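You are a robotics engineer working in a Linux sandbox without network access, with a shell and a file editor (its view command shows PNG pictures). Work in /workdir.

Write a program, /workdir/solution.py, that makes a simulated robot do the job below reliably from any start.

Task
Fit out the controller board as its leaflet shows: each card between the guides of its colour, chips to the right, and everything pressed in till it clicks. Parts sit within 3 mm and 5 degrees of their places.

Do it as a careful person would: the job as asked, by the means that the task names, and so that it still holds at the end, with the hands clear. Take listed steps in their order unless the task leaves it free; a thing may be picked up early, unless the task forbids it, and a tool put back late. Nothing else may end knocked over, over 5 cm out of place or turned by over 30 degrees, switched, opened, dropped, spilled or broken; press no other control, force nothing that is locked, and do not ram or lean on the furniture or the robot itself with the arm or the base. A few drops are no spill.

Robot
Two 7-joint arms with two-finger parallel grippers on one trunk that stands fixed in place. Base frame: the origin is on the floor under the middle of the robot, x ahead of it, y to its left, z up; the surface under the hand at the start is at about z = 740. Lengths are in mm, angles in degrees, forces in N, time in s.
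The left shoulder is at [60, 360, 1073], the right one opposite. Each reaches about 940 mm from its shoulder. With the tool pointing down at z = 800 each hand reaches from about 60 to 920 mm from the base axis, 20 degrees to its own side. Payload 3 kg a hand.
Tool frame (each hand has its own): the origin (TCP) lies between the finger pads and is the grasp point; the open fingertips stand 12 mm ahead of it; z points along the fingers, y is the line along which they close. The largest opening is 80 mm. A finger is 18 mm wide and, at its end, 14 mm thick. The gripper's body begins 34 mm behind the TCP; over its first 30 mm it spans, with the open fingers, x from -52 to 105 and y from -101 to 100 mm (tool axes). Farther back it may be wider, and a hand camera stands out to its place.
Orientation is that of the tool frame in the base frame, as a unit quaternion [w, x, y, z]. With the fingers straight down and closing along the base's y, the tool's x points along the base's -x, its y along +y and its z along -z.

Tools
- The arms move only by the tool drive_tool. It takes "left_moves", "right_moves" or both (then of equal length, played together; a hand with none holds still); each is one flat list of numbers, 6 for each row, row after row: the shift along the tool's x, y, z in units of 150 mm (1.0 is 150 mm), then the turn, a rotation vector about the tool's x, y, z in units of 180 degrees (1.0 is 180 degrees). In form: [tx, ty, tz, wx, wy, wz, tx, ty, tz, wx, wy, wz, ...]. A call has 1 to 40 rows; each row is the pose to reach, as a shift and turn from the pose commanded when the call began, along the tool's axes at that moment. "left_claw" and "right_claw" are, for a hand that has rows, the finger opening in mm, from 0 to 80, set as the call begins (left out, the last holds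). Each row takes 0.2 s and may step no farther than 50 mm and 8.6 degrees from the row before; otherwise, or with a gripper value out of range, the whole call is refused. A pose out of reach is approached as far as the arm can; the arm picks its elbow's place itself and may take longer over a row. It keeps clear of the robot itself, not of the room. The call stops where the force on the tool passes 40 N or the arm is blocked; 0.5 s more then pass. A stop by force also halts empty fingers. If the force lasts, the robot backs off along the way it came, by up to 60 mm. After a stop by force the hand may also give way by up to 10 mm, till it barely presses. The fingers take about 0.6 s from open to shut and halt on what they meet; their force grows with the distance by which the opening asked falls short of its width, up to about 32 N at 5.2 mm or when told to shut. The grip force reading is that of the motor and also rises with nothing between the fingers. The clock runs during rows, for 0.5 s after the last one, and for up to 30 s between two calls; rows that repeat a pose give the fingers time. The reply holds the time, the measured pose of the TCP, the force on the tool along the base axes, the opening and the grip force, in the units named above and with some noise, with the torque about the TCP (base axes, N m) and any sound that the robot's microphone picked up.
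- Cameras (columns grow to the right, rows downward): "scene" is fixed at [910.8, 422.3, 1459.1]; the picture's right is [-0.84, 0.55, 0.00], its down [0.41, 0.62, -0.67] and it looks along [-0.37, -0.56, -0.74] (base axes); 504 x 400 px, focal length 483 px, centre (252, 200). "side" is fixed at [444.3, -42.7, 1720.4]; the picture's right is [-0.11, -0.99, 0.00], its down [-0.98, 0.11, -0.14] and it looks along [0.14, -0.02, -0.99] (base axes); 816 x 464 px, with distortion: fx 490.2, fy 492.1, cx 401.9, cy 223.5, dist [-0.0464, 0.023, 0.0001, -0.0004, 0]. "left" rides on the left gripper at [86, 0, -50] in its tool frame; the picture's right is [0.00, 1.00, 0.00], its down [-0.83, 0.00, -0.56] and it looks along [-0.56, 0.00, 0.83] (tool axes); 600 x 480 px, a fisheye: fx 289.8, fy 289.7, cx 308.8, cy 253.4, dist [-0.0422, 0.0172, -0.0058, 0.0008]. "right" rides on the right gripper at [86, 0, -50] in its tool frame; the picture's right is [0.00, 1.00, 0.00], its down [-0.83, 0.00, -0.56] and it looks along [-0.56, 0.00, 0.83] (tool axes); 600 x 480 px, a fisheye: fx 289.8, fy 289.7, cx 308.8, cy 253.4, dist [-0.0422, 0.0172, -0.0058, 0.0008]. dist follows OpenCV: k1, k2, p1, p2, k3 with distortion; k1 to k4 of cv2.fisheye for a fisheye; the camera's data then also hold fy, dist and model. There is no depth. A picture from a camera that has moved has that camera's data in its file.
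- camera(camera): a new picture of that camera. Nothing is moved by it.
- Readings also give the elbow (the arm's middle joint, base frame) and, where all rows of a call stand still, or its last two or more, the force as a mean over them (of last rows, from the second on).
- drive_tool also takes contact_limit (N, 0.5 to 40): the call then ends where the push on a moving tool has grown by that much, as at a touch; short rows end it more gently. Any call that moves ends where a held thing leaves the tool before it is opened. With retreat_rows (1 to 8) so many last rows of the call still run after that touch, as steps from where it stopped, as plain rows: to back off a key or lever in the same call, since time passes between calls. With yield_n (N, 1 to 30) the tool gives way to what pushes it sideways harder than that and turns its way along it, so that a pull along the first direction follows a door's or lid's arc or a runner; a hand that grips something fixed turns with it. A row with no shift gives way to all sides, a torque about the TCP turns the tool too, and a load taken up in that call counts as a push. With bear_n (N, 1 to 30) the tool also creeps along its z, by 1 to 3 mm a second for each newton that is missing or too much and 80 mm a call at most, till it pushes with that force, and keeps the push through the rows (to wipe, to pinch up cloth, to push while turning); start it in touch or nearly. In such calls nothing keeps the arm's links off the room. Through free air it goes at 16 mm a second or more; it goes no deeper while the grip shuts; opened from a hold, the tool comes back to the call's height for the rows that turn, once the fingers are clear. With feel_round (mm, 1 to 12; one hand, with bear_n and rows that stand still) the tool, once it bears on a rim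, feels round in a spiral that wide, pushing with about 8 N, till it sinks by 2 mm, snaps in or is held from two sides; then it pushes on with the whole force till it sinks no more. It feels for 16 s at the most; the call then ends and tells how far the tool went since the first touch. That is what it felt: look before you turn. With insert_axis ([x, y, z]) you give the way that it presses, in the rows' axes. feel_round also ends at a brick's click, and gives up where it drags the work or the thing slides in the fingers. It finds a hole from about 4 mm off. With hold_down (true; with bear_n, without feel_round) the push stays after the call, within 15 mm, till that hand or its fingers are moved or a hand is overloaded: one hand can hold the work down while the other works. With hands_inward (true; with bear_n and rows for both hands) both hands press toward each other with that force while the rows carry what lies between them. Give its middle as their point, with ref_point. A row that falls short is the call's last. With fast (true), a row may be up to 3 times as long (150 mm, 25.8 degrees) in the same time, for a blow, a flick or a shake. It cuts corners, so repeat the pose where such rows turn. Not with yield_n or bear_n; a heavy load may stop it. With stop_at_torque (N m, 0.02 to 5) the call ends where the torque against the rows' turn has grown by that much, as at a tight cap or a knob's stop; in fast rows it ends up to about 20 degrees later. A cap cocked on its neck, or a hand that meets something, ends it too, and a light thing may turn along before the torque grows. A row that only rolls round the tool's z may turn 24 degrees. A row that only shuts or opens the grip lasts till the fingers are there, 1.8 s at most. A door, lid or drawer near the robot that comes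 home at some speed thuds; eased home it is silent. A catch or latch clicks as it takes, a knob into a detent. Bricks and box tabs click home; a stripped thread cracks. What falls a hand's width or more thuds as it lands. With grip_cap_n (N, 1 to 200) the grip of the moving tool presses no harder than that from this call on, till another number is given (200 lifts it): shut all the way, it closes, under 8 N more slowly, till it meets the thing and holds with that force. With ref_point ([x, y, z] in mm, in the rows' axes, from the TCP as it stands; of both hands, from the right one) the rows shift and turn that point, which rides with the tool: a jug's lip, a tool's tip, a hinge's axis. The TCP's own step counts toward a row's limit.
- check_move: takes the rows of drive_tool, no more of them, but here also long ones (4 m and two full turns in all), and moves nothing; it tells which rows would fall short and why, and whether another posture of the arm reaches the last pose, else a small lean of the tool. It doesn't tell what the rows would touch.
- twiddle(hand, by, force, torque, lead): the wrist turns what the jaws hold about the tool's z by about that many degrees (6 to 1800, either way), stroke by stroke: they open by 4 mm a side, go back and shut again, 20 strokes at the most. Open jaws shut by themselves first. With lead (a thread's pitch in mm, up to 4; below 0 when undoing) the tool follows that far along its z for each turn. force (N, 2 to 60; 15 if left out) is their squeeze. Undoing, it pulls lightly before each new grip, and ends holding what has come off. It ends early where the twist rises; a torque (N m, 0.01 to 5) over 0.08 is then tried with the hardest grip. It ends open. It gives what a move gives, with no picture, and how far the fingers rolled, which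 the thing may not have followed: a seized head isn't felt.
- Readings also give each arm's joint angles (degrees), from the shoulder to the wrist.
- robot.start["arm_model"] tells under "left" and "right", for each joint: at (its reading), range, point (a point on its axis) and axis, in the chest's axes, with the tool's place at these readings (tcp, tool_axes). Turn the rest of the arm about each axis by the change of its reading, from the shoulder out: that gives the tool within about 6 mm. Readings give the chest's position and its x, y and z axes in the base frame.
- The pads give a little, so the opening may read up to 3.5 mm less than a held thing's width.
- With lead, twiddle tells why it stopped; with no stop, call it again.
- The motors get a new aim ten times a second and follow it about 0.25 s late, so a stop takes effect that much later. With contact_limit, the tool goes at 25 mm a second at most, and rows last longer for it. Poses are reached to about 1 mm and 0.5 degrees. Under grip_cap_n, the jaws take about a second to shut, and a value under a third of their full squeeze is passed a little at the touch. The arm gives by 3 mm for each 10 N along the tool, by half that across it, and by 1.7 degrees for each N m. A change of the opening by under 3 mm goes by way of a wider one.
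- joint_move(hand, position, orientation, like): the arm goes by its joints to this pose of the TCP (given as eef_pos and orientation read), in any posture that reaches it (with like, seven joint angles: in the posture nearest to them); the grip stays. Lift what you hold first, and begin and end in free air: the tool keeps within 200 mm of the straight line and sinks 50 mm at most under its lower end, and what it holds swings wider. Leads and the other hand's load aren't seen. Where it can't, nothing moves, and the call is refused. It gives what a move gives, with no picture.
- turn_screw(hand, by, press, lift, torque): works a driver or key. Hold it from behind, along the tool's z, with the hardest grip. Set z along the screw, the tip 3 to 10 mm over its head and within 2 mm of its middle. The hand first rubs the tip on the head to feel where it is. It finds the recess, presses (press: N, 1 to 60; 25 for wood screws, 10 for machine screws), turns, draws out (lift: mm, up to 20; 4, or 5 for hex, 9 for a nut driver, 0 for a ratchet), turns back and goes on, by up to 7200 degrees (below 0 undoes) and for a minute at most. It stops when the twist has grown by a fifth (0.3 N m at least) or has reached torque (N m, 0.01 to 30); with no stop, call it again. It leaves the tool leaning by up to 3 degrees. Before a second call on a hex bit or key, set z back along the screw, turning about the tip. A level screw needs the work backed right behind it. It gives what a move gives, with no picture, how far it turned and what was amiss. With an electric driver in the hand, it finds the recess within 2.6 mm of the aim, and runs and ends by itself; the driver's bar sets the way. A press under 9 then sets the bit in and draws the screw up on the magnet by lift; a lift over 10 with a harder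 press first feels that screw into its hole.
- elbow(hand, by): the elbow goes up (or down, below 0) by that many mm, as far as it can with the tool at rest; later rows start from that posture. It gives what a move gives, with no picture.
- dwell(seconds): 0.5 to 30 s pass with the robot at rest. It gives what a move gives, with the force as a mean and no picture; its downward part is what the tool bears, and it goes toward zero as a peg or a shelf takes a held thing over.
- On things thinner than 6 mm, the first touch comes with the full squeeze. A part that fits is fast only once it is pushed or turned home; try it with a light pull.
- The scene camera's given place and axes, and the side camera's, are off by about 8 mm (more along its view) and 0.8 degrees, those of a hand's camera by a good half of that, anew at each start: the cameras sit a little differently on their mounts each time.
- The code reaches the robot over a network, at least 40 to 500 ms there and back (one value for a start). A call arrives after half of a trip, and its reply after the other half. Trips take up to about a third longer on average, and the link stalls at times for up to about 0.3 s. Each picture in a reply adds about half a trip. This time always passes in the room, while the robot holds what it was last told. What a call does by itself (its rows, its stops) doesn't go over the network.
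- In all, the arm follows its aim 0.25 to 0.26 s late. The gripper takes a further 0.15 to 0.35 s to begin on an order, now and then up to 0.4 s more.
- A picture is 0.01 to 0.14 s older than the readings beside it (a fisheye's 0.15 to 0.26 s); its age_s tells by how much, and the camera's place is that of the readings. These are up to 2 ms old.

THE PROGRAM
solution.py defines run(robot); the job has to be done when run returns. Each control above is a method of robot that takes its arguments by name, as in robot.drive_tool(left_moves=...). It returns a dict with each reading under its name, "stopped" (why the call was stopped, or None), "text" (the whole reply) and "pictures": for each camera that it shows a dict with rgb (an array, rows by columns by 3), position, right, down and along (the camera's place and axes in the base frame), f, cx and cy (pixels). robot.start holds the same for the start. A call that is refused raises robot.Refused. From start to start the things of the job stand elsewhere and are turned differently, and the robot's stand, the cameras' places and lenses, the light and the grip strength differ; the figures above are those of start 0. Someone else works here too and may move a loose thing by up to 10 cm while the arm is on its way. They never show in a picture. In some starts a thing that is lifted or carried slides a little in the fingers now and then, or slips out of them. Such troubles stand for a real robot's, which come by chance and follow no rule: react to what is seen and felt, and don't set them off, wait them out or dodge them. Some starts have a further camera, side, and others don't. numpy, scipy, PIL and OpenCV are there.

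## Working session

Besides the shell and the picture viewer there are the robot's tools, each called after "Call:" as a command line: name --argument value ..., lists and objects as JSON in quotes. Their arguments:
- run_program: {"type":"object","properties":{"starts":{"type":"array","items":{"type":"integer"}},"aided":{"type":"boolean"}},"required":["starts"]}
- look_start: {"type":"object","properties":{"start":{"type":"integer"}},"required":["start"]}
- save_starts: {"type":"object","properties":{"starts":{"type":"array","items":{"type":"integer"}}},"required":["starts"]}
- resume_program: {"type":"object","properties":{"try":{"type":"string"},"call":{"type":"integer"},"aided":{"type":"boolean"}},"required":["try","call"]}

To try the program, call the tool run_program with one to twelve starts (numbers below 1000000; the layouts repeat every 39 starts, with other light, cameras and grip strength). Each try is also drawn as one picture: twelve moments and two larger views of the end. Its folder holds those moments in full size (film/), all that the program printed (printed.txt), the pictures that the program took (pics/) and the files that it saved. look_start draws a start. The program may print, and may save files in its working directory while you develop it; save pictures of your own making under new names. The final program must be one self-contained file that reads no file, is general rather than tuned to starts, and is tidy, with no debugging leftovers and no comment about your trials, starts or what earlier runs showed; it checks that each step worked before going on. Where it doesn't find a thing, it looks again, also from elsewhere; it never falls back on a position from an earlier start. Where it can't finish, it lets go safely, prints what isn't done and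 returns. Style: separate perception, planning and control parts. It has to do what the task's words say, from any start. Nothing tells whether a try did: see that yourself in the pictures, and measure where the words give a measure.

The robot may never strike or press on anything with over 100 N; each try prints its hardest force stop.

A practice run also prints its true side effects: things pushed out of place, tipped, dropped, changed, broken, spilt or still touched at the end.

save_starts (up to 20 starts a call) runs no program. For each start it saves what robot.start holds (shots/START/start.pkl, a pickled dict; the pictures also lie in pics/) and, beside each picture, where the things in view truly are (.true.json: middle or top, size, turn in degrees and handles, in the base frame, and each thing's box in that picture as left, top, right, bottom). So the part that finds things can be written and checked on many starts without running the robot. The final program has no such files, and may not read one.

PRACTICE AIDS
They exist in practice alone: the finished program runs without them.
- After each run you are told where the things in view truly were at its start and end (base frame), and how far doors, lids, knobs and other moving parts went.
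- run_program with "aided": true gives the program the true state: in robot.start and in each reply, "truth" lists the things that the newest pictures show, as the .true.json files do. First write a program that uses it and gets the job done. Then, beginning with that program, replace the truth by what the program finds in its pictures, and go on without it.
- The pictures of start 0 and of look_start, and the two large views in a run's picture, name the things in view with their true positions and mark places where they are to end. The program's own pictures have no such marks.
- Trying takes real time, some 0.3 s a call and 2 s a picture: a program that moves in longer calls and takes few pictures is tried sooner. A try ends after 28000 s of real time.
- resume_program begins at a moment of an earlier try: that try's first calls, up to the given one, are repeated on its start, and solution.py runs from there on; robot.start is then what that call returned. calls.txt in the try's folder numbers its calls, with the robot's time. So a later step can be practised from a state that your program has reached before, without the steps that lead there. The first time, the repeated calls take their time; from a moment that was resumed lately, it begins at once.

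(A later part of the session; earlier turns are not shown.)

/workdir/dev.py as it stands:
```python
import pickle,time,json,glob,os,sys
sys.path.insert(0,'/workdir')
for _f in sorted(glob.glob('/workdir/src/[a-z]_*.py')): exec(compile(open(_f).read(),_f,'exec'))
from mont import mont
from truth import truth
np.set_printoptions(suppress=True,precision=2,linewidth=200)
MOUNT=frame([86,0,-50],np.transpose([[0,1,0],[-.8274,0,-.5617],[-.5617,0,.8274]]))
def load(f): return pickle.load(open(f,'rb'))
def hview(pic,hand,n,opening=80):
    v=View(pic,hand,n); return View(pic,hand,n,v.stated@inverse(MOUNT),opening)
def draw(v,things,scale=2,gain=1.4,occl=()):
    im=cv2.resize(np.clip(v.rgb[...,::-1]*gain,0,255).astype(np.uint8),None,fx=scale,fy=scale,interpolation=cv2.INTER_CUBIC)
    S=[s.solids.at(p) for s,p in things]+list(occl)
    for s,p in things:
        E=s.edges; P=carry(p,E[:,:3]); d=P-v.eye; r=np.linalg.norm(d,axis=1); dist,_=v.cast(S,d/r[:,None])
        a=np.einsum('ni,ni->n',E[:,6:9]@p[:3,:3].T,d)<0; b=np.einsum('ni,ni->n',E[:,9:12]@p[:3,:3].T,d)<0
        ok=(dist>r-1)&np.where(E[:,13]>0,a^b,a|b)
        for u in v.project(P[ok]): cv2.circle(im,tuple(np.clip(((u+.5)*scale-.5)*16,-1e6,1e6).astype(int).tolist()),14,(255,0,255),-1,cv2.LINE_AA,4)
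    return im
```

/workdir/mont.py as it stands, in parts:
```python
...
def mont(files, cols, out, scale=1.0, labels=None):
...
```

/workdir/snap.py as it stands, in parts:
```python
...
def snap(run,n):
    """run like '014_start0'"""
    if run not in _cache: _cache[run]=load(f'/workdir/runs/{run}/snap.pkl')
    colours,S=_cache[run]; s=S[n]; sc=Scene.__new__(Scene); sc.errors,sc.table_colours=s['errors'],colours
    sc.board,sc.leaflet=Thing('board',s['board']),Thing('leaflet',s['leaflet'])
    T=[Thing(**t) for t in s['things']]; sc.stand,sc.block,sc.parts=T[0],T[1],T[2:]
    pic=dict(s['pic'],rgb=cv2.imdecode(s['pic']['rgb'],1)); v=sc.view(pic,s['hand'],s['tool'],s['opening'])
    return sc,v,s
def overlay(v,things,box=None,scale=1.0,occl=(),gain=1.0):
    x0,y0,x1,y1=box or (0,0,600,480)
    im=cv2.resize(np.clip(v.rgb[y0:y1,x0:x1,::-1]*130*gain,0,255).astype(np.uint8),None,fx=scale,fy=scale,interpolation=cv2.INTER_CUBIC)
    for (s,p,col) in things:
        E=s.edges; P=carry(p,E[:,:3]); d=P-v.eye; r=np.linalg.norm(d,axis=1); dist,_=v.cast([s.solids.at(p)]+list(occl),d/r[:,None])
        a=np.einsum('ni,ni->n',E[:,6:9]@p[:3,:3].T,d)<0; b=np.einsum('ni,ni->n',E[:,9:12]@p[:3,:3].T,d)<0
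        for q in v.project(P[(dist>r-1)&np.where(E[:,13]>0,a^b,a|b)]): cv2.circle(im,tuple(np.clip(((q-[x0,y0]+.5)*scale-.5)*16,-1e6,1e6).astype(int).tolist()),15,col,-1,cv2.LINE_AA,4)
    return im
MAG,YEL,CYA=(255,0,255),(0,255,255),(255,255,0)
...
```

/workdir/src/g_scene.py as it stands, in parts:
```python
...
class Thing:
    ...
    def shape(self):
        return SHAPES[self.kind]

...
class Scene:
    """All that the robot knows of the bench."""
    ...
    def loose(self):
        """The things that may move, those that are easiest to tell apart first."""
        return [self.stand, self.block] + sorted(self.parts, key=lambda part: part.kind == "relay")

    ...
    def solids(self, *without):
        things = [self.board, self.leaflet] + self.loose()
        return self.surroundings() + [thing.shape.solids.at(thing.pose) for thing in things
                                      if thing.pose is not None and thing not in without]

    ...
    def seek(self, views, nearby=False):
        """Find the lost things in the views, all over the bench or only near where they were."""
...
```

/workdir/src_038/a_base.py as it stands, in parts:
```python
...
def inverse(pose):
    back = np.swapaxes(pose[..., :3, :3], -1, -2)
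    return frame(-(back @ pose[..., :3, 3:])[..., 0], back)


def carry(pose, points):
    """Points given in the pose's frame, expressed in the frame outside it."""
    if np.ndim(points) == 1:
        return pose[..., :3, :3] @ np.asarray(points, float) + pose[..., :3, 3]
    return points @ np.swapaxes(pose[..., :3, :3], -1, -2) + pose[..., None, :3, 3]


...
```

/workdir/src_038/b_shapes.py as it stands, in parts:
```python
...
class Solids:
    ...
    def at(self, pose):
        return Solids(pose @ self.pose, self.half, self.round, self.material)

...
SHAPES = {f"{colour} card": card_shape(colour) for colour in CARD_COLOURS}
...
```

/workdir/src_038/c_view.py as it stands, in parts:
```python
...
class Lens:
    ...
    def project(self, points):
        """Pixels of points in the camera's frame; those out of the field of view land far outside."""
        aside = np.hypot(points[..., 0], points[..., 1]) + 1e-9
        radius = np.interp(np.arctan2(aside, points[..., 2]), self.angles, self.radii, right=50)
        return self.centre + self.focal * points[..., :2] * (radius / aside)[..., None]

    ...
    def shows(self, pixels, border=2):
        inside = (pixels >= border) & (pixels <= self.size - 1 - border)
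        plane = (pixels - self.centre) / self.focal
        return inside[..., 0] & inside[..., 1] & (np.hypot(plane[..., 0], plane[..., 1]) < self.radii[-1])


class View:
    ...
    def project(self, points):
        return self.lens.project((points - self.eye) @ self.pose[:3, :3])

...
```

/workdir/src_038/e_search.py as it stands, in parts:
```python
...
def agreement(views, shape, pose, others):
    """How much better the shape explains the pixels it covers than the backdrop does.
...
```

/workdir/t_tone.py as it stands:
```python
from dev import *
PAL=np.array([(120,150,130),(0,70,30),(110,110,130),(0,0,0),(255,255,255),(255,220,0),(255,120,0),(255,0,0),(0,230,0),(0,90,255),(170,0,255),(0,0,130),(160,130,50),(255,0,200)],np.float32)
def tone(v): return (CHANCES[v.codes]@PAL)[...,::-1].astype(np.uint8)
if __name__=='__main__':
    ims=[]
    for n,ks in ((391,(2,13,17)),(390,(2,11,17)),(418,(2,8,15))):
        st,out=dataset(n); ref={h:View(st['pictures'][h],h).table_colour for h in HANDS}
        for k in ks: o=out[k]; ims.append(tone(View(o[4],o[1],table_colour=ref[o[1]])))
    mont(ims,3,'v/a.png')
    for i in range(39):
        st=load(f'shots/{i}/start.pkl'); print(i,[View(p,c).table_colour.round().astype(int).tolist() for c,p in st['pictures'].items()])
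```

```bash
cd /workdir && cat snap.py log.py tmp/q.py; grep -n -i "lost\|snap\|v[0-9]" runs/046_start693/log.txt | head -60
```

```text
from data import *
_cache={}
def snap(run,n):
    """run like '014_start0'"""
    if run not in _cache: _cache[run]=load(f'/workdir/runs/{run}/snap.pkl')
    colours,S=_cache[run]; s=S[n]; sc=Scene.__new__(Scene); sc.errors,sc.table_colours=s['errors'],colours
    sc.board,sc.leaflet=Thing('board',s['board']),Thing('leaflet',s['leaflet'])
    T=[Thing(**t) for t in s['things']]; sc.stand,sc.block,sc.parts=T[0],T[1],T[2:]
    pic=dict(s['pic'],rgb=cv2.imdecode(s['pic']['rgb'],1)); v=sc.view(pic,s['hand'],s['tool'],s['opening'])
    return sc,v,s
def overlay(v,things,box=None,scale=1.0,occl=(),gain=1.0):
    x0,y0,x1,y1=box or (0,0,600,480)
    im=cv2.resize(np.clip(v.rgb[y0:y1,x0:x1,::-1]*130*gain,0,255).astype(np.uint8),None,fx=scale,fy=scale,interpolation=cv2.INTER_CUBIC)
    for (s,p,col) in things:
        E=s.edges; P=carry(p,E[:,:3]); d=P-v.eye; r=np.linalg.norm(d,axis=1); dist,_=v.cast([s.solids.at(p)]+list(occl),d/r[:,None])
        a=np.einsum('ni,ni->n',E[:,6:9]@p[:3,:3].T,d)<0; b=np.einsum('ni,ni->n',E[:,9:12]@p[:3,:3].T,d)<0
        for q in v.project(P[(dist>r-1)&np.where(E[:,13]>0,a^b,a|b)]): cv2.circle(im,tuple(np.clip(((q-[x0,y0]+.5)*scale-.5)*16,-1e6,1e6).astype(int).tolist()),15,col,-1,cv2.LINE_AA,4)
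    return im
MAG,YEL,CYA=(255,0,255),(0,255,255),(255,255,0)
if __name__=='__main__':
    ims=[]; lab=[]
    for a in sys.argv[1:]:
        run,ns=a.split(':')
        for n in map(int,ns.split(',')):
            sc,v,s=snap(run,n); lab.append(n)
            if s['kind']:
                sh=SHAPES[s['kind']]; g=None
                th=[(sh,s['tool']@inverse(s['grip']),MAG)]+([(sh,s['tool']@inverse(g),MAG)] if g is not None else [])
                ims.append(overlay(v,th,(160,120,460,480),1.0))
            else: ims.append(overlay(v,[(t.shape,t.pose,MAG) for t in sc.loose() if t.pose is not None],occl=sc.solids()))
    mont(ims,4 if ims[0].shape[1]<400 else 2,'v/a.png',labels=lab)


import pickle, time, traceback
LOG, SNAP = [], []
def _fmt(v): return np.array2string(np.asarray(v, float), precision=1, suppress_small=True, separator=',').replace(' ', '')
def _log(*a): LOG.append(' '.join(map(str, a)))
_run = run
def run(robot):
    clock, job = [0], [None]
    def wrap(cls, name, after=None, before=None):
        old = getattr(cls, name)
        def new(self, *a, **k):
            b = before(self, *a, **k) if before else None
            r = old(self, *a, **k)
            if after: after(self, r, b, *a, **k)
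            return r
        setattr(cls, name, new)
    calls = [0]
    def on_call(h, r, b, control, **k):
        clock[0] = r['t']; calls[0] += 1
        heard = re.findall(r'heard:[^\n]*', r['text']); went = re.findall(r'first touch: [^\n]*', r['text'])
        if control == 'drive_tool' or r['stopped'] or heard:
            kind = 'feel%g/%g' % (k['bear_n'], k.get('feel_round', 0)) if 'bear_n' in k else 'grope%g' % k['contact_limit'] if 'contact_limit' in k else control[:5]
            _log(f"    #{calls[0]} {r['t']:.0f}s {h.name[0]} {kind} {_fmt(h.pose[:3,3])} F{_fmt(r[h.name+'_wrist_force'])} w{h.opening}", *went, *heard, (r['stopped'] or '').split(': ', 1)[-1][:50])
    wrap(Hand, 'call', on_call)
    def on_view(e, v, b, hand):
        calls[0] += 1; job[0] = e; sc = e.scene; v.number = len(SNAP)
        SNAP.append(dict(hand=hand.name, tool=hand.pose, opening=hand.opening, errors=sc.errors, board=sc.board.pose, leaflet=sc.leaflet.pose, call=calls[0],
                         things=[dict(vars(t)) for t in sc.loose()], grip=hand.grip, kind=hand.part and hand.part.kind, pic=dict(hand.last), truth=last[0]))
        if hand.part and last[0]:
            P = hand.pose @ inverse(hand.grip); c = carry(P, (hand.part.shape.corners.min(0) + hand.part.shape.corners.max(0)) / 2)
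            t = min(last[0], key=lambda t: np.linalg.norm(t['centre'] - c))
            _log(f"    v{v.number} TRUE {_fmt((t['centre'] - c) @ hand.pose[:3, :3])} tilt {t['tilt']} vs {np.degrees(np.arccos(min(1, P[2, 2]))):.0f}")
    last, camera = [None], robot.camera
    def my_camera(**k):
        r = camera(**k); last[0] = r.get('truth'); return r
    robot.camera = my_camera
    def on_pic(h, p, b): h.last = dict(p, rgb=cv2.imencode('.jpg', p['rgb'], [cv2.IMWRITE_JPEG_QUALITY, 97, cv2.IMWRITE_JPEG_SAMPLING_FACTOR, cv2.IMWRITE_JPEG_SAMPLING_FACTOR_444])[1])
    wrap(Hand, 'picture', on_pic); wrap(Explorer, 'view', on_view)
    tilt = lambda P: round(np.degrees(np.arccos(min(1, -P[2, 2]))))
    wrap(Handler, 'pick', before=lambda s, part, t: _log(f'PICK #{calls[0]} {part.kind} {_fmt(part.place)} {t.hand} {'w%.0f' % width_at(part.shape, t.grip) if t.stop else 'ROUGH'} open{t.opening:.0f} tilt{tilt(part.pose @ t.grip)} cost{t.cost:.1f}'))
    wrap(Handler, 'place', before=lambda s, h, t: _log(f'  PLACE #{calls[0]} {t.stop.way} tool{_fmt((t.target @ h.grip)[:3, 3])} tilt{tilt(t.target @ h.grip)} rel{t.release:.0f}'))
    wrap(Handler, 'press', before=lambda s, p, n, t: _log(f'PRESS #{calls[0]} {p.kind} {n} {_fmt(t[:3, 3])} tilt{tilt(t)}'))
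    wrap(Handler, 'drag', before=lambda s, p, d: _log(f'DRAG #{calls[0]} {p.kind} {d.hand} {_fmt(d.tool[:3, 3])} tilt{tilt(d.tool)} by {_fmt(d.shift)}'))
    wrap(Handler, 'put_aside', before=lambda s, *a: _log('ASIDE'))
    wrap(Scene, 'track', lambda s, r, b, v, t: _log(f'    v{v.number} track {t.kind} {_fmt(carry(r[0], t.shape.body) - t.place)} {_fmt(difference(t.pose, r[0])[3:])} g{r[1]:.2f}'))
    wrap(Scene, 'slide', lambda s, r, b, v, *a: _log(f'    v{v.number} inhand', _fmt(r)))
    wrap(Scene, 'review', lambda s, r, b, v, t=None: r or _log(f'    v{v.number} LOST', [x.kind for x in s.lost()]))
    wrap(Scene, 'seek', lambda s, r, b, V, nearby=False: _log(f'SEEK v{V[0].number}-{V[-1].number}', [(t.kind, None if t.pose is None else _fmt(t.place) + ' up%.2f' % t.pose[2, 2]) for t in b] if len(b) < 15 else '', 'lost', [x.kind for x in s.lost()]), lambda s, *a, **k: s.lost())
    wrap(Scene, 'heights', lambda s, r, b, V: _log(f'HEIGHTS v{V[0].number}', _fmt(list(r.values()))))
    wrap(Job, 'shut_in', lambda s, r, b: _log('BOARD', _fmt(s.scene.board.pose[:2, 3]), 'early', r, 'errors', _fmt(s.scene.errors.ravel())))
    wrap(Hand, 'follow', before=lambda h, p, n=3: n < 3 and _log('!! halving', _fmt(h.joints), _fmt(p[-1])))
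    wrap(Setback, '__init__', lambda s, r, b, m: _log(f'!! #{calls[0]} {m}'))
    t0 = time.process_time()
    try: _run(robot)
    except Exception:
        _log(traceback.format_exc()); print(traceback.format_exc()[-600:])
    finally:
        print(f'cpu {time.process_time() - t0:.0f} sim {clock[0]:.0f} calls {calls[0]}')
        open('log.txt', 'w').write('\n'.join(LOG) + '\n')
        pickle.dump((job[0].scene.table_colours if job[0] else None, SNAP), open('snap.pkl', 'wb'))
import sys; sys.path.insert(0,'/workdir')
from snap import *
ims=[];lab=[]
for run,ns,m,kind in (('043_start676',(46,47,48,50),50,'memory cell'),('043_start673',(31,32,33,35),35,'memory cell')):
    f=[t for t in snap(run,m)[0].parts if t.kind==kind][0]
    for n in ns:
        sc,v,s=snap(run,n)
        P=carry(f.pose,(f.shape.height if f.pose[2,2]>0 else 0)*EZ)
        print(n,v.colours(v.project(P+grid((-3,0,3),(-3,0,3),[0]))).mean(0))
        c=v.project(f.place[None])[0].astype(int); x0,y0=np.clip(c-[30,30],0,[540,420])
        ims.append(overlay(v,[],(x0,y0,x0+60,y0+60),3.0,gain=0.9));lab.append(n)
mont(ims,4,'v/a.png',labels=lab)
1:SEEK v0-13  lost []
5:    v14 track white card [-0.4,0.5,-0.] [0.,0.,0.2] g0.86
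11:SEEK v15-18 [('white card', '[619.,5.8,821.4] up1.00')] lost []
14:    v19 track white card [0.2,-1.2,-0.] [0.,0.,0.1] g0.86
19:    v20 TRUE [0.5,-0.1,0.] tilt 0 vs 0
20:    v20 LOST ['stand', 'red card', 'yellow card', 'green card', 'blue card']
22:SEEK v21-24 [('stand', '[619.,8.3,753.5] up1.00'), ('red card', '[623.8,-66.4,821.4] up1.00'), ('yellow card', '[614.4,76.8,821.3] up1.00'), ('green card', '[621.4,-30.8,821.4] up1.00'), ('blue card', '[616.7,40.8,821.4] up1.00')] lost []
24:    v25 TRUE [0.9,0.2,3.2] tilt 1 vs 0
25:    v25 LOST ['stand', 'red card', 'yellow card', 'green card', 'blue card']
27:SEEK v26-29 [('stand', '[619.1,8.3,753.5] up1.00'), ('red card', '[623.8,-66.4,821.4] up1.00'), ('yellow card', '[614.3,76.8,821.4] up1.00'), ('green card', '[621.5,-30.6,821.4] up1.00'), ('blue card', '[616.7,40.9,821.4] up1.00')] lost []
29:    v30 TRUE [0.9,-0.1,3.2] tilt 1 vs 0
30:    v30 LOST ['stand', 'red card', 'yellow card', 'green card', 'blue card']
32:    v31 TRUE [0.5,0.1,2.9] tilt 11 vs 10
33:    v32 TRUE [0.,0.1,2.9] tilt 6 vs 5
34:SEEK v31-39 [('stand', '[619.7,7.3,753.5] up1.00'), ('red card', '[624.4,-68.9,818.3] up0.80'), ('yellow card', '[614.8,76.3,821.4] up1.00'), ('green card', '[622.,-31.2,821.4] up1.00'), ('blue card', '[617.4,40.4,821.4] up1.00')] lost []
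36:    v40 TRUE [-0.1,-0.1,7.5] tilt 3 vs 3
37:    v40 track stand [-0.6,-0.1,-0.] [0.,0.,0.1] g0.80
45:    v41 track white card [0.4,1.8,-0.] [-0.,0.,0.3] g0.83
50:    v42 TRUE [0.6,0.9,0.5] tilt 1 vs 0
51:    #180 342s r grope3 [786.8,34.9,842.4] F[1.7,1.2,-2.1] w12.4 heard: snap the force on the tool changed by as much as was as
55:    v43 track red card [0.1,-0.3,0.2] [-0.1,-0.,-0.1] g0.45
60:    v44 TRUE [-16.2,0.6,-0.4] tilt 32 vs 0
61:    v44 inhand [-0.6,-0.,0.3]
62:    v45 TRUE [-15.1,0.4,-0.6] tilt 32 vs 0
63:    v45 inhand [-0.9,-0.,0.4]
67:    v46 TRUE [-25.1,-0.1,-5.7] tilt 51 vs 0
68:    v46 inhand [0.,0.,0.]
85:    v47 TRUE [-39.6,-0.5,-15.7] tilt 83 vs 0
86:    v47 inhand [-1.1,0.,0.5]
93:SEEK v48-51 [('red card', '[435.8,111.9,747.1] up0.08')] lost []
96:    v52 track red card [-0.1,0.7,-0.] [0.,0.,-0.] g0.72
101:    v53 TRUE [-0.8,0.3,-0.4] tilt 0 vs 0
102:    v53 inhand [-1.5,0.,1.5]
103:    v54 TRUE [1.2,-0.,-1.6] tilt 0 vs 0
104:    v54 inhand [-0.7,0.,0.7]
106:    #272 517s r feel22/3 [788.,-9.4,836.3] F[0.,0.8,0.4] w43.8 first touch: [0.4, 1.1, -6.4] heard: snap it sank and bears again, or is held from two sides
110:    v55 track yellow card [0.1,0.8,-0.] [0.,0.,0.] g0.81
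115:    v56 TRUE [-1.4,-0.4,0.1] tilt 0 vs 0
116:    #290 549s r grope3 [787.3,-37.4,839.5] F[0.6,0.2,-0.7] w12.5 heard: snap the force on the tool changed by as much as was as
120:    v57 track green card [-0.3,0.3,-0.] [0.,-0.,-0.] g0.42
125:    v58 TRUE [0.4,-0.3,5.9] tilt 0 vs 0
126:    #308 579s r grope3 [787.8,-73.2,846.3] F[0.2,0.3,-2.3] w12.1 heard: snap the force on the tool changed by as much as was as
130:    v59 track blue card [0.1,0.4,-0.] [0.,-0.,-0.1] g0.68
135:    v60 TRUE [-0.5,-0.4,-0.2] tilt 0 vs 0
136:    #327 609s r grope3 [787.1,-109.2,837.] F[-0.6,0.,-0.2] w12.5 heard: snap the force on the tool changed by as much as was as
140:    v61 track relay [-0.9,-0.4,-0.] [-0.,-0.,-0.3] g0.89
145:    v62 TRUE [-0.5,0.7,-0.8] tilt 0 vs 0
153:    #351 644s r drive [812.8,-157.5,795.1] F[0.4,-0.3,13.6] w27.5 heard: snap 
158:    v63 track relay [-0.1,-0.6,-0.] [0.,-0.,0.4] g0.63
163:    v64 TRUE [-0.2,-0.1,0.1] tilt 0 vs 0
171:    #377 681s r drive [812.4,-205.9,791.7] F[1.7,0.2,11.7] w27.7 heard: snap 
176:    v65 track memory cell [-0.,0.7,0.] [-0.,0.,-0.1] g0.81
181:    v66 TRUE [0.8,0.4,0.2] tilt 0 vs 0
186:    #400 717s r drive [745.2,-252.8,778.1] F[-2.7,2.5,3.1] w16.4 heard: snap 
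191:    v67 track capacitor [-0.9,1.5,0.] [-0.,-0.,-0.] g0.63
196:    v68 TRUE [1.5,0.3,-0.3] tilt 0 vs 0
203:    #428 762s r drive [810.5,-253.9,790.9] F[3.1,-1.1,9.3] w29.3 heard: snap 
208:    v69 track fuse [0.2,0.4,-0.] [-0.,0.4,-0.] g0.87
213:    v70 TRUE [-0.7,0.2,0.1] tilt 0 vs 0
214:    v70 inhand [0.,0.,0.]
```

```bash
cd /workdir && cat src/c_view.py src/e_search.py && cat > tmp/z1.py <<'E'
import sys; sys.path.insert(0,'/workdir')
from snap import *
ims=[]
for n in (20,25,43):
    sc,v,s=snap('046_start693',n)
    if s['kind']: v.hand.append(SHAPES[s['kind']].solids.at(s['tool']@inverse(s['grip'])))
    for t in sc.loose():
        if t.pose is None or t.seated or np.linalg.norm(t.place-v.eye)>330: continue
        g,a=agreement([v],t.shape,t.pose,sc.solids(t)); full=v.lens.shows(v.project(carry(t.pose,t.shape.corners))).all()
        print(n,t.kind,round(g,2),round(a),full)
    ims.append(overlay(v,[(t.shape,t.pose,MAG) for t in sc.loose() if t.pose is not None],occl=sc.solids()))
mont(ims,2,'v/a.png',labels=[20,25,43])
E
python tmp/z1.py
```

```text
# ======================================================================================
# Perception
# ======================================================================================

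LEVELS, BRIGHTEST = 80, 3.2


def material_chances():
    """For each colour code, the chance that a pixel of that colour shows each material."""
    colour = (grid(*[np.arange(LEVELS)] * 3).astype(np.float32) + 0.5) ** 2 / LEVELS ** 2 * BRIGHTEST
    densities = []
    for *usual, darker, brighter in COLOURS.values():
        level = colour @ unit(np.float32(usual))
        variance = 0.02 ** 2 + ((0.012 + 0.06 * np.std(usual) / np.mean(usual)) * level) ** 2
        hue = ((colour ** 2).sum(1) - level ** 2) / variance
        shade = np.log((level + 0.05) / (np.linalg.norm(usual) + 0.05))
        shade /= np.where(shade < 0, darker, brighter)
        scale = variance * (darker + brighter) * (level + 0.05)
        densities.append(np.float32((1 + hue / 4) ** -3 * (1 + shade ** 2 / 4) ** -2.5 / scale))
    densities = np.transpose(densities + [np.full(len(colour), 0.3, np.float32)])
    mix = np.eye(len(MATERIALS), dtype=np.float32)
    for material, lookalike, share in LOOKALIKES:
        mix[MATERIALS.index(lookalike), MATERIALS.index(material)] = share
    return densities / densities.sum(1, keepdims=True) @ mix


CHANCES = material_chances()


class Lens:
    """Directions to pixels and back, for a fisheye or a pinhole camera."""

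    def __init__(self, picture):
        self.size = np.array(picture["rgb"].shape[1::-1])
        self.focal = np.array([picture["f"], picture.get("fy", picture["f"])])
        self.centre = np.array([picture["cx"], picture["cy"]])
        k = list(picture.get("dist", [0] * 5))
        fisheye = picture.get("model") == "fisheye"
        self.angles = np.linspace(0, 1.04 if fisheye else 0.85, 500)
        plain = self.angles if fisheye else np.tan(self.angles)
        self.radii = plain * np.polyval((k if fisheye else k[:2])[::-1] + [1], plain ** 2)

    def project(self, points):
        """Pixels of points in the camera's frame; those out of the field of view land far outside."""
        aside = np.hypot(points[..., 0], points[..., 1]) + 1e-9
        radius = np.interp(np.arctan2(aside, points[..., 2]), self.angles, self.radii, right=50)
        return self.centre + self.focal * points[..., :2] * (radius / aside)[..., None]

    def rays(self, pixels):
        plane = (pixels - self.centre) / self.focal
        angle = np.interp(np.linalg.norm(plane, axis=-1, keepdims=True), self.radii, self.angles)
        return np.concatenate([unit(plane) * np.sin(angle), np.cos(angle)], -1)

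    def shows(self, pixels, border=2):
        inside = (pixels >= border) & (pixels <= self.size - 1 - border)
        plane = (pixels - self.centre) / self.focal
        return inside[..., 0] & inside[..., 1] & (np.hypot(plane[..., 0], plane[..., 1]) < self.radii[-1])


class View:
    """One picture, the place it was taken from and the hand that stands in it."""

    def __init__(self, picture, camera, tool=None, opening=0.0, table_colour=None):
        self.camera, self.lens = camera, Lens(picture)
        left, _, right = np.linalg.svd(np.transpose([picture["right"], picture["down"], picture["along"]]))
        self.pose = self.stated = frame(picture["position"], left @ right)
        self.hand = [] if tool is None else [hand_solids(opening - 1)[0].at(tool),
                                             box("unknown", (44, 204), (-55, -32)).at(tool)]
        self.rgb = np.ascontiguousarray(picture["rgb"], np.float32)
        self.table_colour = self.commonest_colour() if table_colour is None else table_colour
        self.rgb /= self.table_colour
        self.codes = self.encode(cv2.GaussianBlur(self.rgb, (0, 0), 0.6))
        self.depth = self.backdrop = None

    @property
    def eye(self):
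        return self.pose[:3, 3]

    def project(self, points):
        return self.lens.project((points - self.eye) @ self.pose[:3, :3])

    def rays(self, pixels):
        return self.lens.rays(pixels) @ self.pose[:3, :3].T

    def colours(self, pixels):
        rows = pixels.reshape(len(pixels), -1, 2).astype(np.float32)
        found = cv2.remap(self.rgb, rows, None, cv2.INTER_CUBIC, borderMode=cv2.BORDER_REPLICATE)
        return found.reshape(pixels.shape[:-1] + (3,))

    def commonest_colour(self):
        """The colour of the bare table."""
        pixels = self.project(grid(np.arange(300, 800, 10), np.arange(-450, 400, 10), [TABLE]))
        logs = np.log(self.colours(pixels[self.lens.shows(pixels)]).clip(0) + 1)
        hues = logs - logs.mean(1, keepdims=True)
        alike = np.linalg.norm(hues[::20, None] - hues, axis=-1) < 0.025
        return np.exp(np.median(logs[alike[alike.sum(1).argmax()]], 0)) - 1

    @staticmethod
    def encode(colours):
        levels = (np.sqrt(np.clip(colours / BRIGHTEST, 0, 0.999)) * LEVELS).astype(np.int32)
        return (levels[..., 0] * LEVELS + levels[..., 1]) * LEVELS + levels[..., 2]

    def cast(self, solids, rays):
        """What lies first along each ray, the table included: its distance and material."""
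        ground = (TABLE - self.eye[2]) / np.minimum(rays[:, 2], -1e-6)
        if not solids + self.hand:
            return ground, np.full(len(rays), GROUND)
        distance, material = join(solids + self.hand).cast(self.eye, rays)
        return np.minimum(distance, ground), np.where(distance < ground, material, GROUND)

    def paint(self, solids, anew=False):
        """Add solids to the backdrop: what is known to stand in the picture, at every second pixel."""
        pixels = grid(*(np.arange(0, size, 2) for size in self.lens.size))
        distance, material = self.cast(solids, self.rays(pixels))
        if not anew:
            material = np.where(distance < self.depth, material, self.backdrop)
            distance = np.minimum(distance, self.depth)
        self.depth, self.backdrop = distance.astype(np.float32), material.astype(np.int8)

    def read(self, points):
        """Each point's colour code, and the backdrop's material there: unknown where the point is hidden."""
        pixels = self.project(points)
        x, y = (np.clip(pixels[..., k] + 0.5, 0, self.lens.size[k] - 1).astype(np.int32) for k in (0, 1))
        cells = x // 2 * ((self.lens.size[1] + 1) // 2) + y // 2
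        seen = self.lens.shows(pixels) & (((points - self.eye) ** 2).sum(-1) < (self.depth[cells] + 6) ** 2)
        return self.codes[y, x], np.where(seen, self.backdrop[cells], UNKNOWN)
# How freely a thing can shift and turn: lying on the table, standing in a slot, or anywhere.
ON_TABLE, IN_SLOT, ANY_WAY = np.array([[1, 1, 0, 0, 0, 4], [1, 1, 0.05, 0.1, 0.1, 1], [1, 1, 1, 4, 4, 4]])


def votes(views, material, points):
    """How much more the views speak for the material at each point than for the backdrop, from -1 to 1."""
    total, count = 0, 1
    for view in views:
        codes, behind = view.read(points)
        tells = (behind != UNKNOWN) & (behind != material)
        total, count = total + tells * (CHANCES[codes, material] - CHANCES[codes, behind]), count + tells
    return total / count


def merit(views, shape, poses):
    """For each pose, the area of skin in square mm whose pixels the shape explains better than the backdrop."""
    points, normals, own, seen = shape.patches
    points, total = carry(poses, points), 0
    for view in views:
        way = unit(carry(inverse(poses), view.eye) - shape.body)
        area = (way @ normals.T).clip(0) * seen[(way @ WAYS.T).argmax(1)]
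        codes, behind = view.read(points)
        gain = CHANCES[codes, own] - np.where(own == GROUND, 0.5, CHANCES[codes, behind])
        total = total + (area * gain * (behind != UNKNOWN)).sum(1)
    return total


def above_table(shape, poses):
    return shifted(poses, np.multiply.outer((-shape.clearance(poses)).clip(0), EZ))


def search(views, shape, poses, sigma, rounds=6, count=120):
    """Improve on the best of the poses by ever smaller random changes; returns the pose and its merit."""
    poses = above_table(shape, poses)
    random, scores = np.random.default_rng(0), merit(views, shape, poses)
    for k in range(rounds):
        best = np.argsort(-scores)[:10]
        parents = poses[random.choice(best, count)]
        pivots = frame(carry(parents, shape.body))
        trials = nudged(pivots, random.normal(size=(count, 6)) * sigma * 0.7 ** k) @ inverse(pivots) @ parents
        trials = above_table(shape, trials)
        poses, scores = np.concatenate([poses[best], trials]), np.append(scores[best], merit(views, shape, trials))
    return poses[scores.argmax()], scores.max()


def agreement(views, shape, pose, others):
    """How much better the shape explains the pixels it covers than the backdrop does.

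    Returns that gain, from -1 to 1, and the area in square mm that it is drawn from, over all views.
    """
    gain, area, skin = 0.0, 1e-6, carry(pose, shape.skin)
    for view in views:
        outline = view.project(skin)
        outline = outline[view.lens.shows(outline)]
        if len(outline) < 4:
            continue
        stride = int(np.sqrt(np.ptp(outline, axis=0).prod() / 1500)) + 1
        pixels = grid(*(np.arange(int(low), high, stride) for low, high in zip(outline.min(0), outline.max(0) + 1)))
        rays = view.rays(pixels)
        distance, material = shape.solids.at(pose).cast(view.eye, rays)
        depth, behind = view.cast(others, rays)
        tells = (distance < depth + 0.5) & (behind != UNKNOWN) & (behind != material) & view.lens.shows(pixels)
        codes = view.codes[tuple(pixels[tells, ::-1].astype(int).T)]
        size = (distance[tells] * stride / view.lens.focal[0]) ** 2
        gain += size @ (CHANCES[codes, material[tells]] - CHANCES[codes, behind[tells]])
        area += size.sum()
    return gain / area, area


def nearest_views(views, place, count=7):
    """The views that show a place from closest by."""
    around = place + grid((-8, 8), (-8, 8), (0, 8))
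    showing = [view for view in views if np.mean(view.read(around)[1] != UNKNOWN) > 0.3]
    return sorted(showing, key=lambda view: np.linalg.norm(view.eye - place))[:count]


def candidates(views, shape, low, high, count=4):
    """The places within a box where the views most speak for the shape's main colour."""
    axes = [np.arange(a, b, 6.0) for a, b in zip(low, high)]
    points = grid(*axes)
    volume = votes(views, shape.colour, points).reshape([len(axis) for axis in axes])
    volume = gaussian_filter(volume.clip(0), (0.8, 0.8, 0.6), mode="nearest").ravel()
    for _ in range(count):
        if volume.max() < 0.12:
            return
        close = np.linalg.norm(points - points[volume.argmax()], axis=1) < 1.3 * np.linalg.norm(shape.half)
        yield np.average(points[close], 0, (volume[close] - 0.6 * volume.max()).clip(0))
        volume[close] = 0


def settled(shape, pose):
    """The pose of rest on the table that this pose nearly is, or None."""
    body = carry(pose, shape.body)
    for rest, spin in itertools.product(shape.rests, shape.spins):
        swing = pose @ spin @ inverse(rest)
        if swing[2, 2] > np.cos(np.radians(9 if shape.turns > 2 else 5)):
            resting = shape.resting(rest, body[:2], np.degrees(np.arctan2(swing[1, 0], swing[0, 0])))
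            return resting if abs(carry(resting, shape.body) - body)[2] < 2 else None
    return None


def freedom(shape, pose):
    """How a thing that stays put in this pose may be off it."""
    if settled(shape, pose) is not None:
        return ON_TABLE
    return IN_SLOT if pose[2, 2] > 0.997 else ANY_WAY / 3


def best_of(views, shape, poses, others, favour):
    """The pose that agrees best with the views, each weighed by its favour, with its gain and area."""
    gains, areas = np.transpose([agreement(views, shape, pose, others) for pose in poses])
    best = (gains * areas * favour).argmax()
    return poses[best], gains[best], areas[best]


def polish(views, shape, pose, others):
    """The exact pose near a rough one."""
    pose = refine(views, shape, pose, others, 3 * ANY_WAY)
    resting = settled(shape, pose)
    if resting is None:
        return above_table(shape, pose)
    return refine(views, shape, resting, others, ON_TABLE, stages=((2, 0),) * 2)


def fit_at(views, shape, place, others):
    """The pose of a thing of this shape near a place, and its agreement with the views."""
    views = nearest_views(views, place)
    if not views:
        return None, -1, 0
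    size, starts = min(np.linalg.norm(shape.half) / 4, 15), []
    for yaws in np.split(np.arange(0, 360, 10), 4)[:max(4 // shape.turns, 1)]:
        starts += [(shape.resting(rest, place[:2], yaws), np.array([size, size, 0, 0, 0, 10])) for rest in shape.rests]
        if shape.entry:
            starts.append((yawed(place, yaws) @ frame(-shape.body), np.array([size, size, size, 2, 2, 10])))
    if shape.entry:
        tumbled = frame(place, Rotation.random(300, random_state=0).as_matrix())
        starts.append((tumbled @ frame(-shape.body), 4 * ANY_WAY))
    guesses = [search(views, shape, poses, sigma, rounds=3, count=50) + (sigma,) for poses, sigma in starts
               if abs(carry(poses[0], shape.body)[2] - place[2]) < 20]
    guesses = [search(views, shape, pose[None], sigma * 0.6)
               for pose, _, sigma in sorted(guesses, key=lambda guess: -guess[1])[:4]]
    poses = [polish(views, shape, pose, others) for pose, score in guesses
             if score > 0.8 * max(other for _, other in guesses)]
    favour = [1 if settled(shape, pose) is None else 1.08 if pose[2, 2] < 0.9 else 1.15 for pose in poses]
    return best_of(views, shape, poses, others, favour) if poses else (None, -1, 0)
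20 red card 0.36 1433 True
20 yellow card 0.0 0 True
20 green card -0.1 206 True
20 blue card 0.08 153 True
25 red card 0.38 1431 True
25 yellow card 0.0 0 True
25 green card -0.11 215 True
25 blue card 0.17 117 True
43 stand 0.85 5612 False
43 block 0.85 5317 True
43 red card 0.43 2106 True
43 yellow card -0.14 281 False
43 green card 0.32 1075 True
43 blue card 0.56 1026 True
43 memory cell 0.31 93 True
43 capacitor 0.62 1403 True
43 fuse 0.8 622 True
43 fuse 0.81 712 True
43 orange plug 0.0 0 True
43 green plug 0.62 740 True
```

View /workdir/v/a.png

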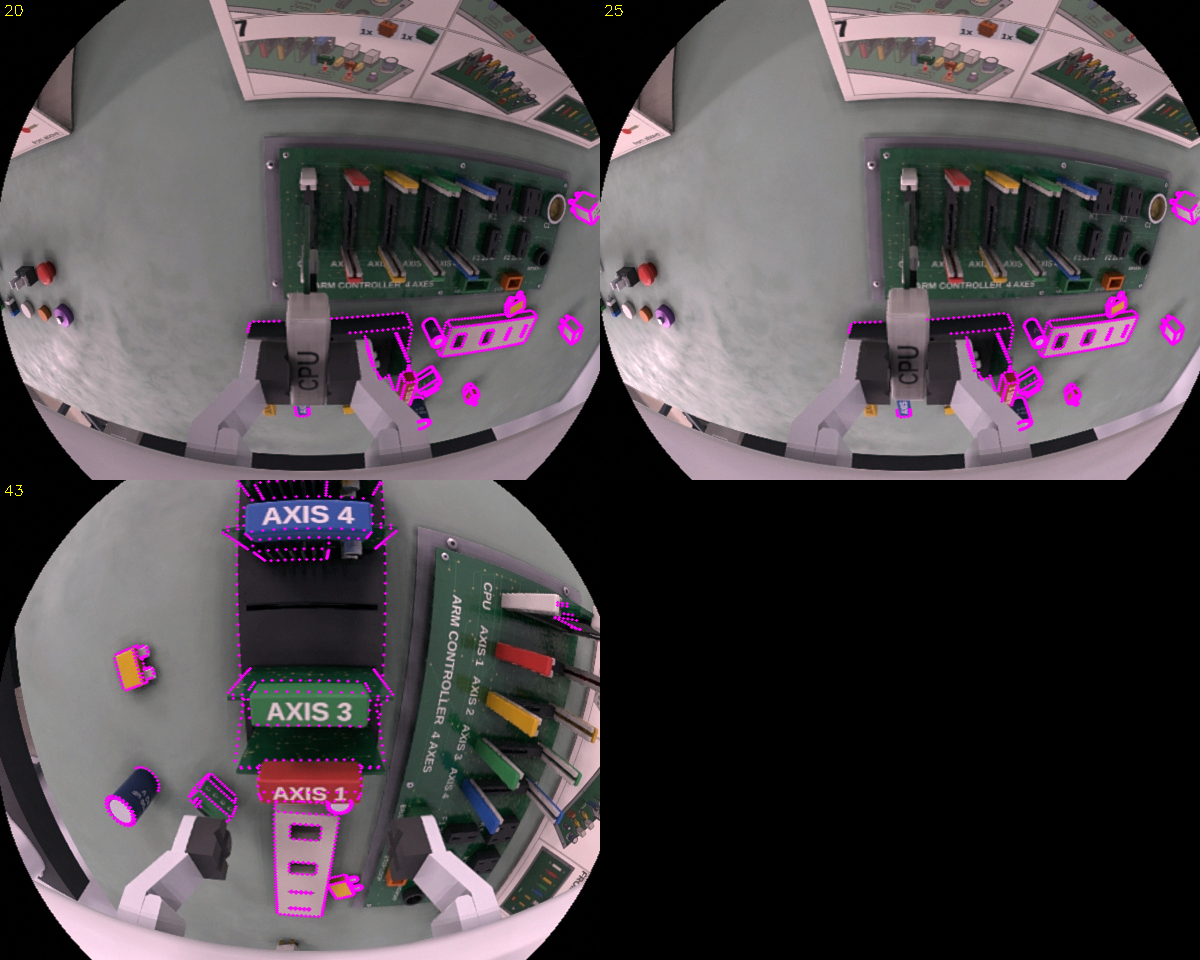

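```bash
cd /workdir && cat > tmp/z2.py <<'E'
import sys; sys.path.insert(0,'/workdir')
from snap import *
print({k:round(s.shadow) for k,s in SHAPES.items()})
V=[]
for n in range(31,40):
    sc,v,s=snap('046_start693',n)
    if s['kind']: v.hand.append(SHAPES[s['kind']].solids.at(s['tool']@inverse(s['grip'])))
    V.append(v)
import data
G=sys.modules[Scene.__module__].__dict__
ob=G['best_of']
def bo(views,shape,poses,others,favour):
    r=ob(views,shape,poses,others,favour)
    print('   ',[(np.round(carry(p,shape.body),1).tolist(),round(p[2,2],2),np.round(agreement(views,shape,p,others),2).tolist()) for p in poses],favour)
    return r
G['best_of']=bo
for name in ('find_in_slots','find','measure'):
    def w(name):
        o=getattr(Scene,name)
        def f(self,views,thing,*a):
            print(name,thing.kind); return o(self,views,thing,*a)
        setattr(Scene,name,f)
    w(name)
sc.confirm=lambda v:None
sc.seek(V)
ims=[overlay(v,[(t.shape,t.pose,MAG) for t in sc.loose() if t.kind=='red card'],occl=sc.solids(),scale=0.66) for v in V]
mont(ims,3,'v/a.png',labels=list(range(31,40)))
E
python tmp/z2.py
```

```text
{'white card': 3127, 'red card': 3205, 'yellow card': 3205, 'green card': 3205, 'blue card': 3205, 'relay': 1289, 'memory cell': 563, 'capacitor': 1433, 'fuse': 624, 'orange plug': 660, 'green plug': 940, 'board': 37041, "board's rim": 38415, 'block': 5491, 'stand': 10917, 'leaflet': 112560, "leaflet's foot": 19233}
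find_in_slots stand
find stand
    [([619.1, 8.1, 753.5], np.float64(1.0), [0.47, 60171.47]), ([619.1, 8.1, 753.5], np.float64(1.0), [0.47, 60303.36])] [1.15, 1.15]
find_in_slots red card
    [([624.6, -66.9, 821.4], np.float64(1.0), [0.54, 3382.99]), ([624.8, -69.5, 818.1], np.float64(0.86), [0.55, 4456.46])] (1.3, np.True_)
find_in_slots yellow card
    [([614.9, 76.3, 821.4], np.float64(1.0), [0.42, 3362.96]), ([614.9, 76.4, 820.9], np.float64(1.0), [0.42, 3334.09])] (1.3, np.False_)
find_in_slots green card
    [([622.1, -31.1, 821.4], np.float64(1.0), [0.35, 3112.19]), ([622.3, -26.5, 816.7], np.float64(1.0), [0.37, 3250.75])] (1.3, np.False_)
find_in_slots blue card
    [([617.2, 40.4, 821.4], np.float64(1.0), [0.45, 2972.26]), ([617.3, 39.8, 818.8], np.float64(1.0), [0.45, 2873.12])] (1.3, np.False_)
measure stand
    [([619.4, 7.7, 753.5], np.float64(1.0), [0.74, 13168.28])] [1.03]
measure red card
    [([624.4, -68.7, 819.0], np.float64(0.87), [0.47, 6739.98]), ([624.4, -68.9, 818.6], np.float64(0.87), [0.37, 7468.6])] [1.03, 1]
measure yellow card
    [([614.8, 76.3, 821.4], np.float64(1.0), [0.6, 3181.61]), ([614.8, 76.2, 821.4], np.float64(1.0), [0.47, 3568.54])] [1.03, 1]
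measure green card
    [([622.1, -31.2, 821.4], np.float64(1.0), [0.32, 4735.77]), ([622.1, -31.1, 821.4], np.float64(1.0), [0.14, 5632.96])] [1.03, 1]
measure blue card
    [([617.3, 40.4, 821.4], np.float64(1.0), [0.44, 2978.41]), ([617.3, 40.4, 821.4], np.float64(1.0), [0.2, 3701.21])] [1.03, 1]
```

View /workdir/v/a.png

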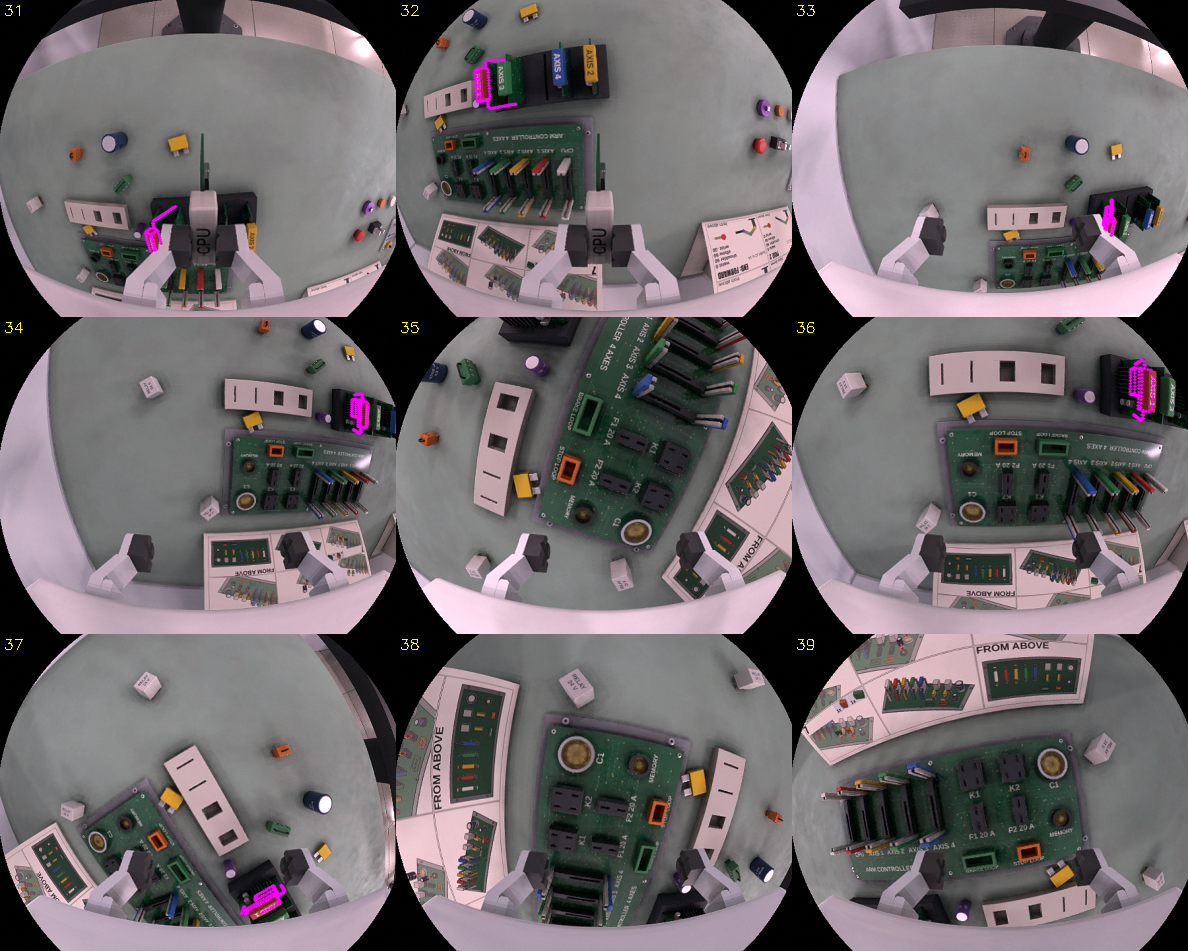

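```bash
cd /workdir && grep -H "SEEK" runs/0[2-4]*/log.txt | grep -oE "^runs/[^/]*/log.txt:SEEK v[0-9]+-[0-9]+|\('(fuse|[a-z]+ card)', '\[[-0-9.,]+\] up0\.[6-9][0-9]'\)" | awk '/^runs/{h=$0;next}{print h,$0}' | sed 's/\/log.txt//' | head -40; echo; grep -H "LOST" runs/04[136]_*/log.txt runs/038*/log.txt | sed 's/\/log.txt//' | cut -c1-150; ls runs/*/snap.pkl | wc -l
```

```text
runs/023_start547:SEEK v23-26 ('blue card', '[577.,130.3,815.4] up0.72')
runs/046_start693:SEEK v31-39 ('red card', '[624.4,-68.9,818.3] up0.80')

runs/043_start676:    v54 LOST ['memory cell']
runs/043_start678:    v49 LOST ['capacitor']
runs/043_start678:    v58 LOST ['capacitor']
runs/043_start678:    v76 LOST ['capacitor']
runs/046_start693:    v20 LOST ['stand', 'red card', 'yellow card', 'green card', 'blue card']
runs/046_start693:    v25 LOST ['stand', 'red card', 'yellow card', 'green card', 'blue card']
runs/046_start693:    v30 LOST ['stand', 'red card', 'yellow card', 'green card', 'blue card']
123grep: runs/038*/log.txt: No such file or directory
```

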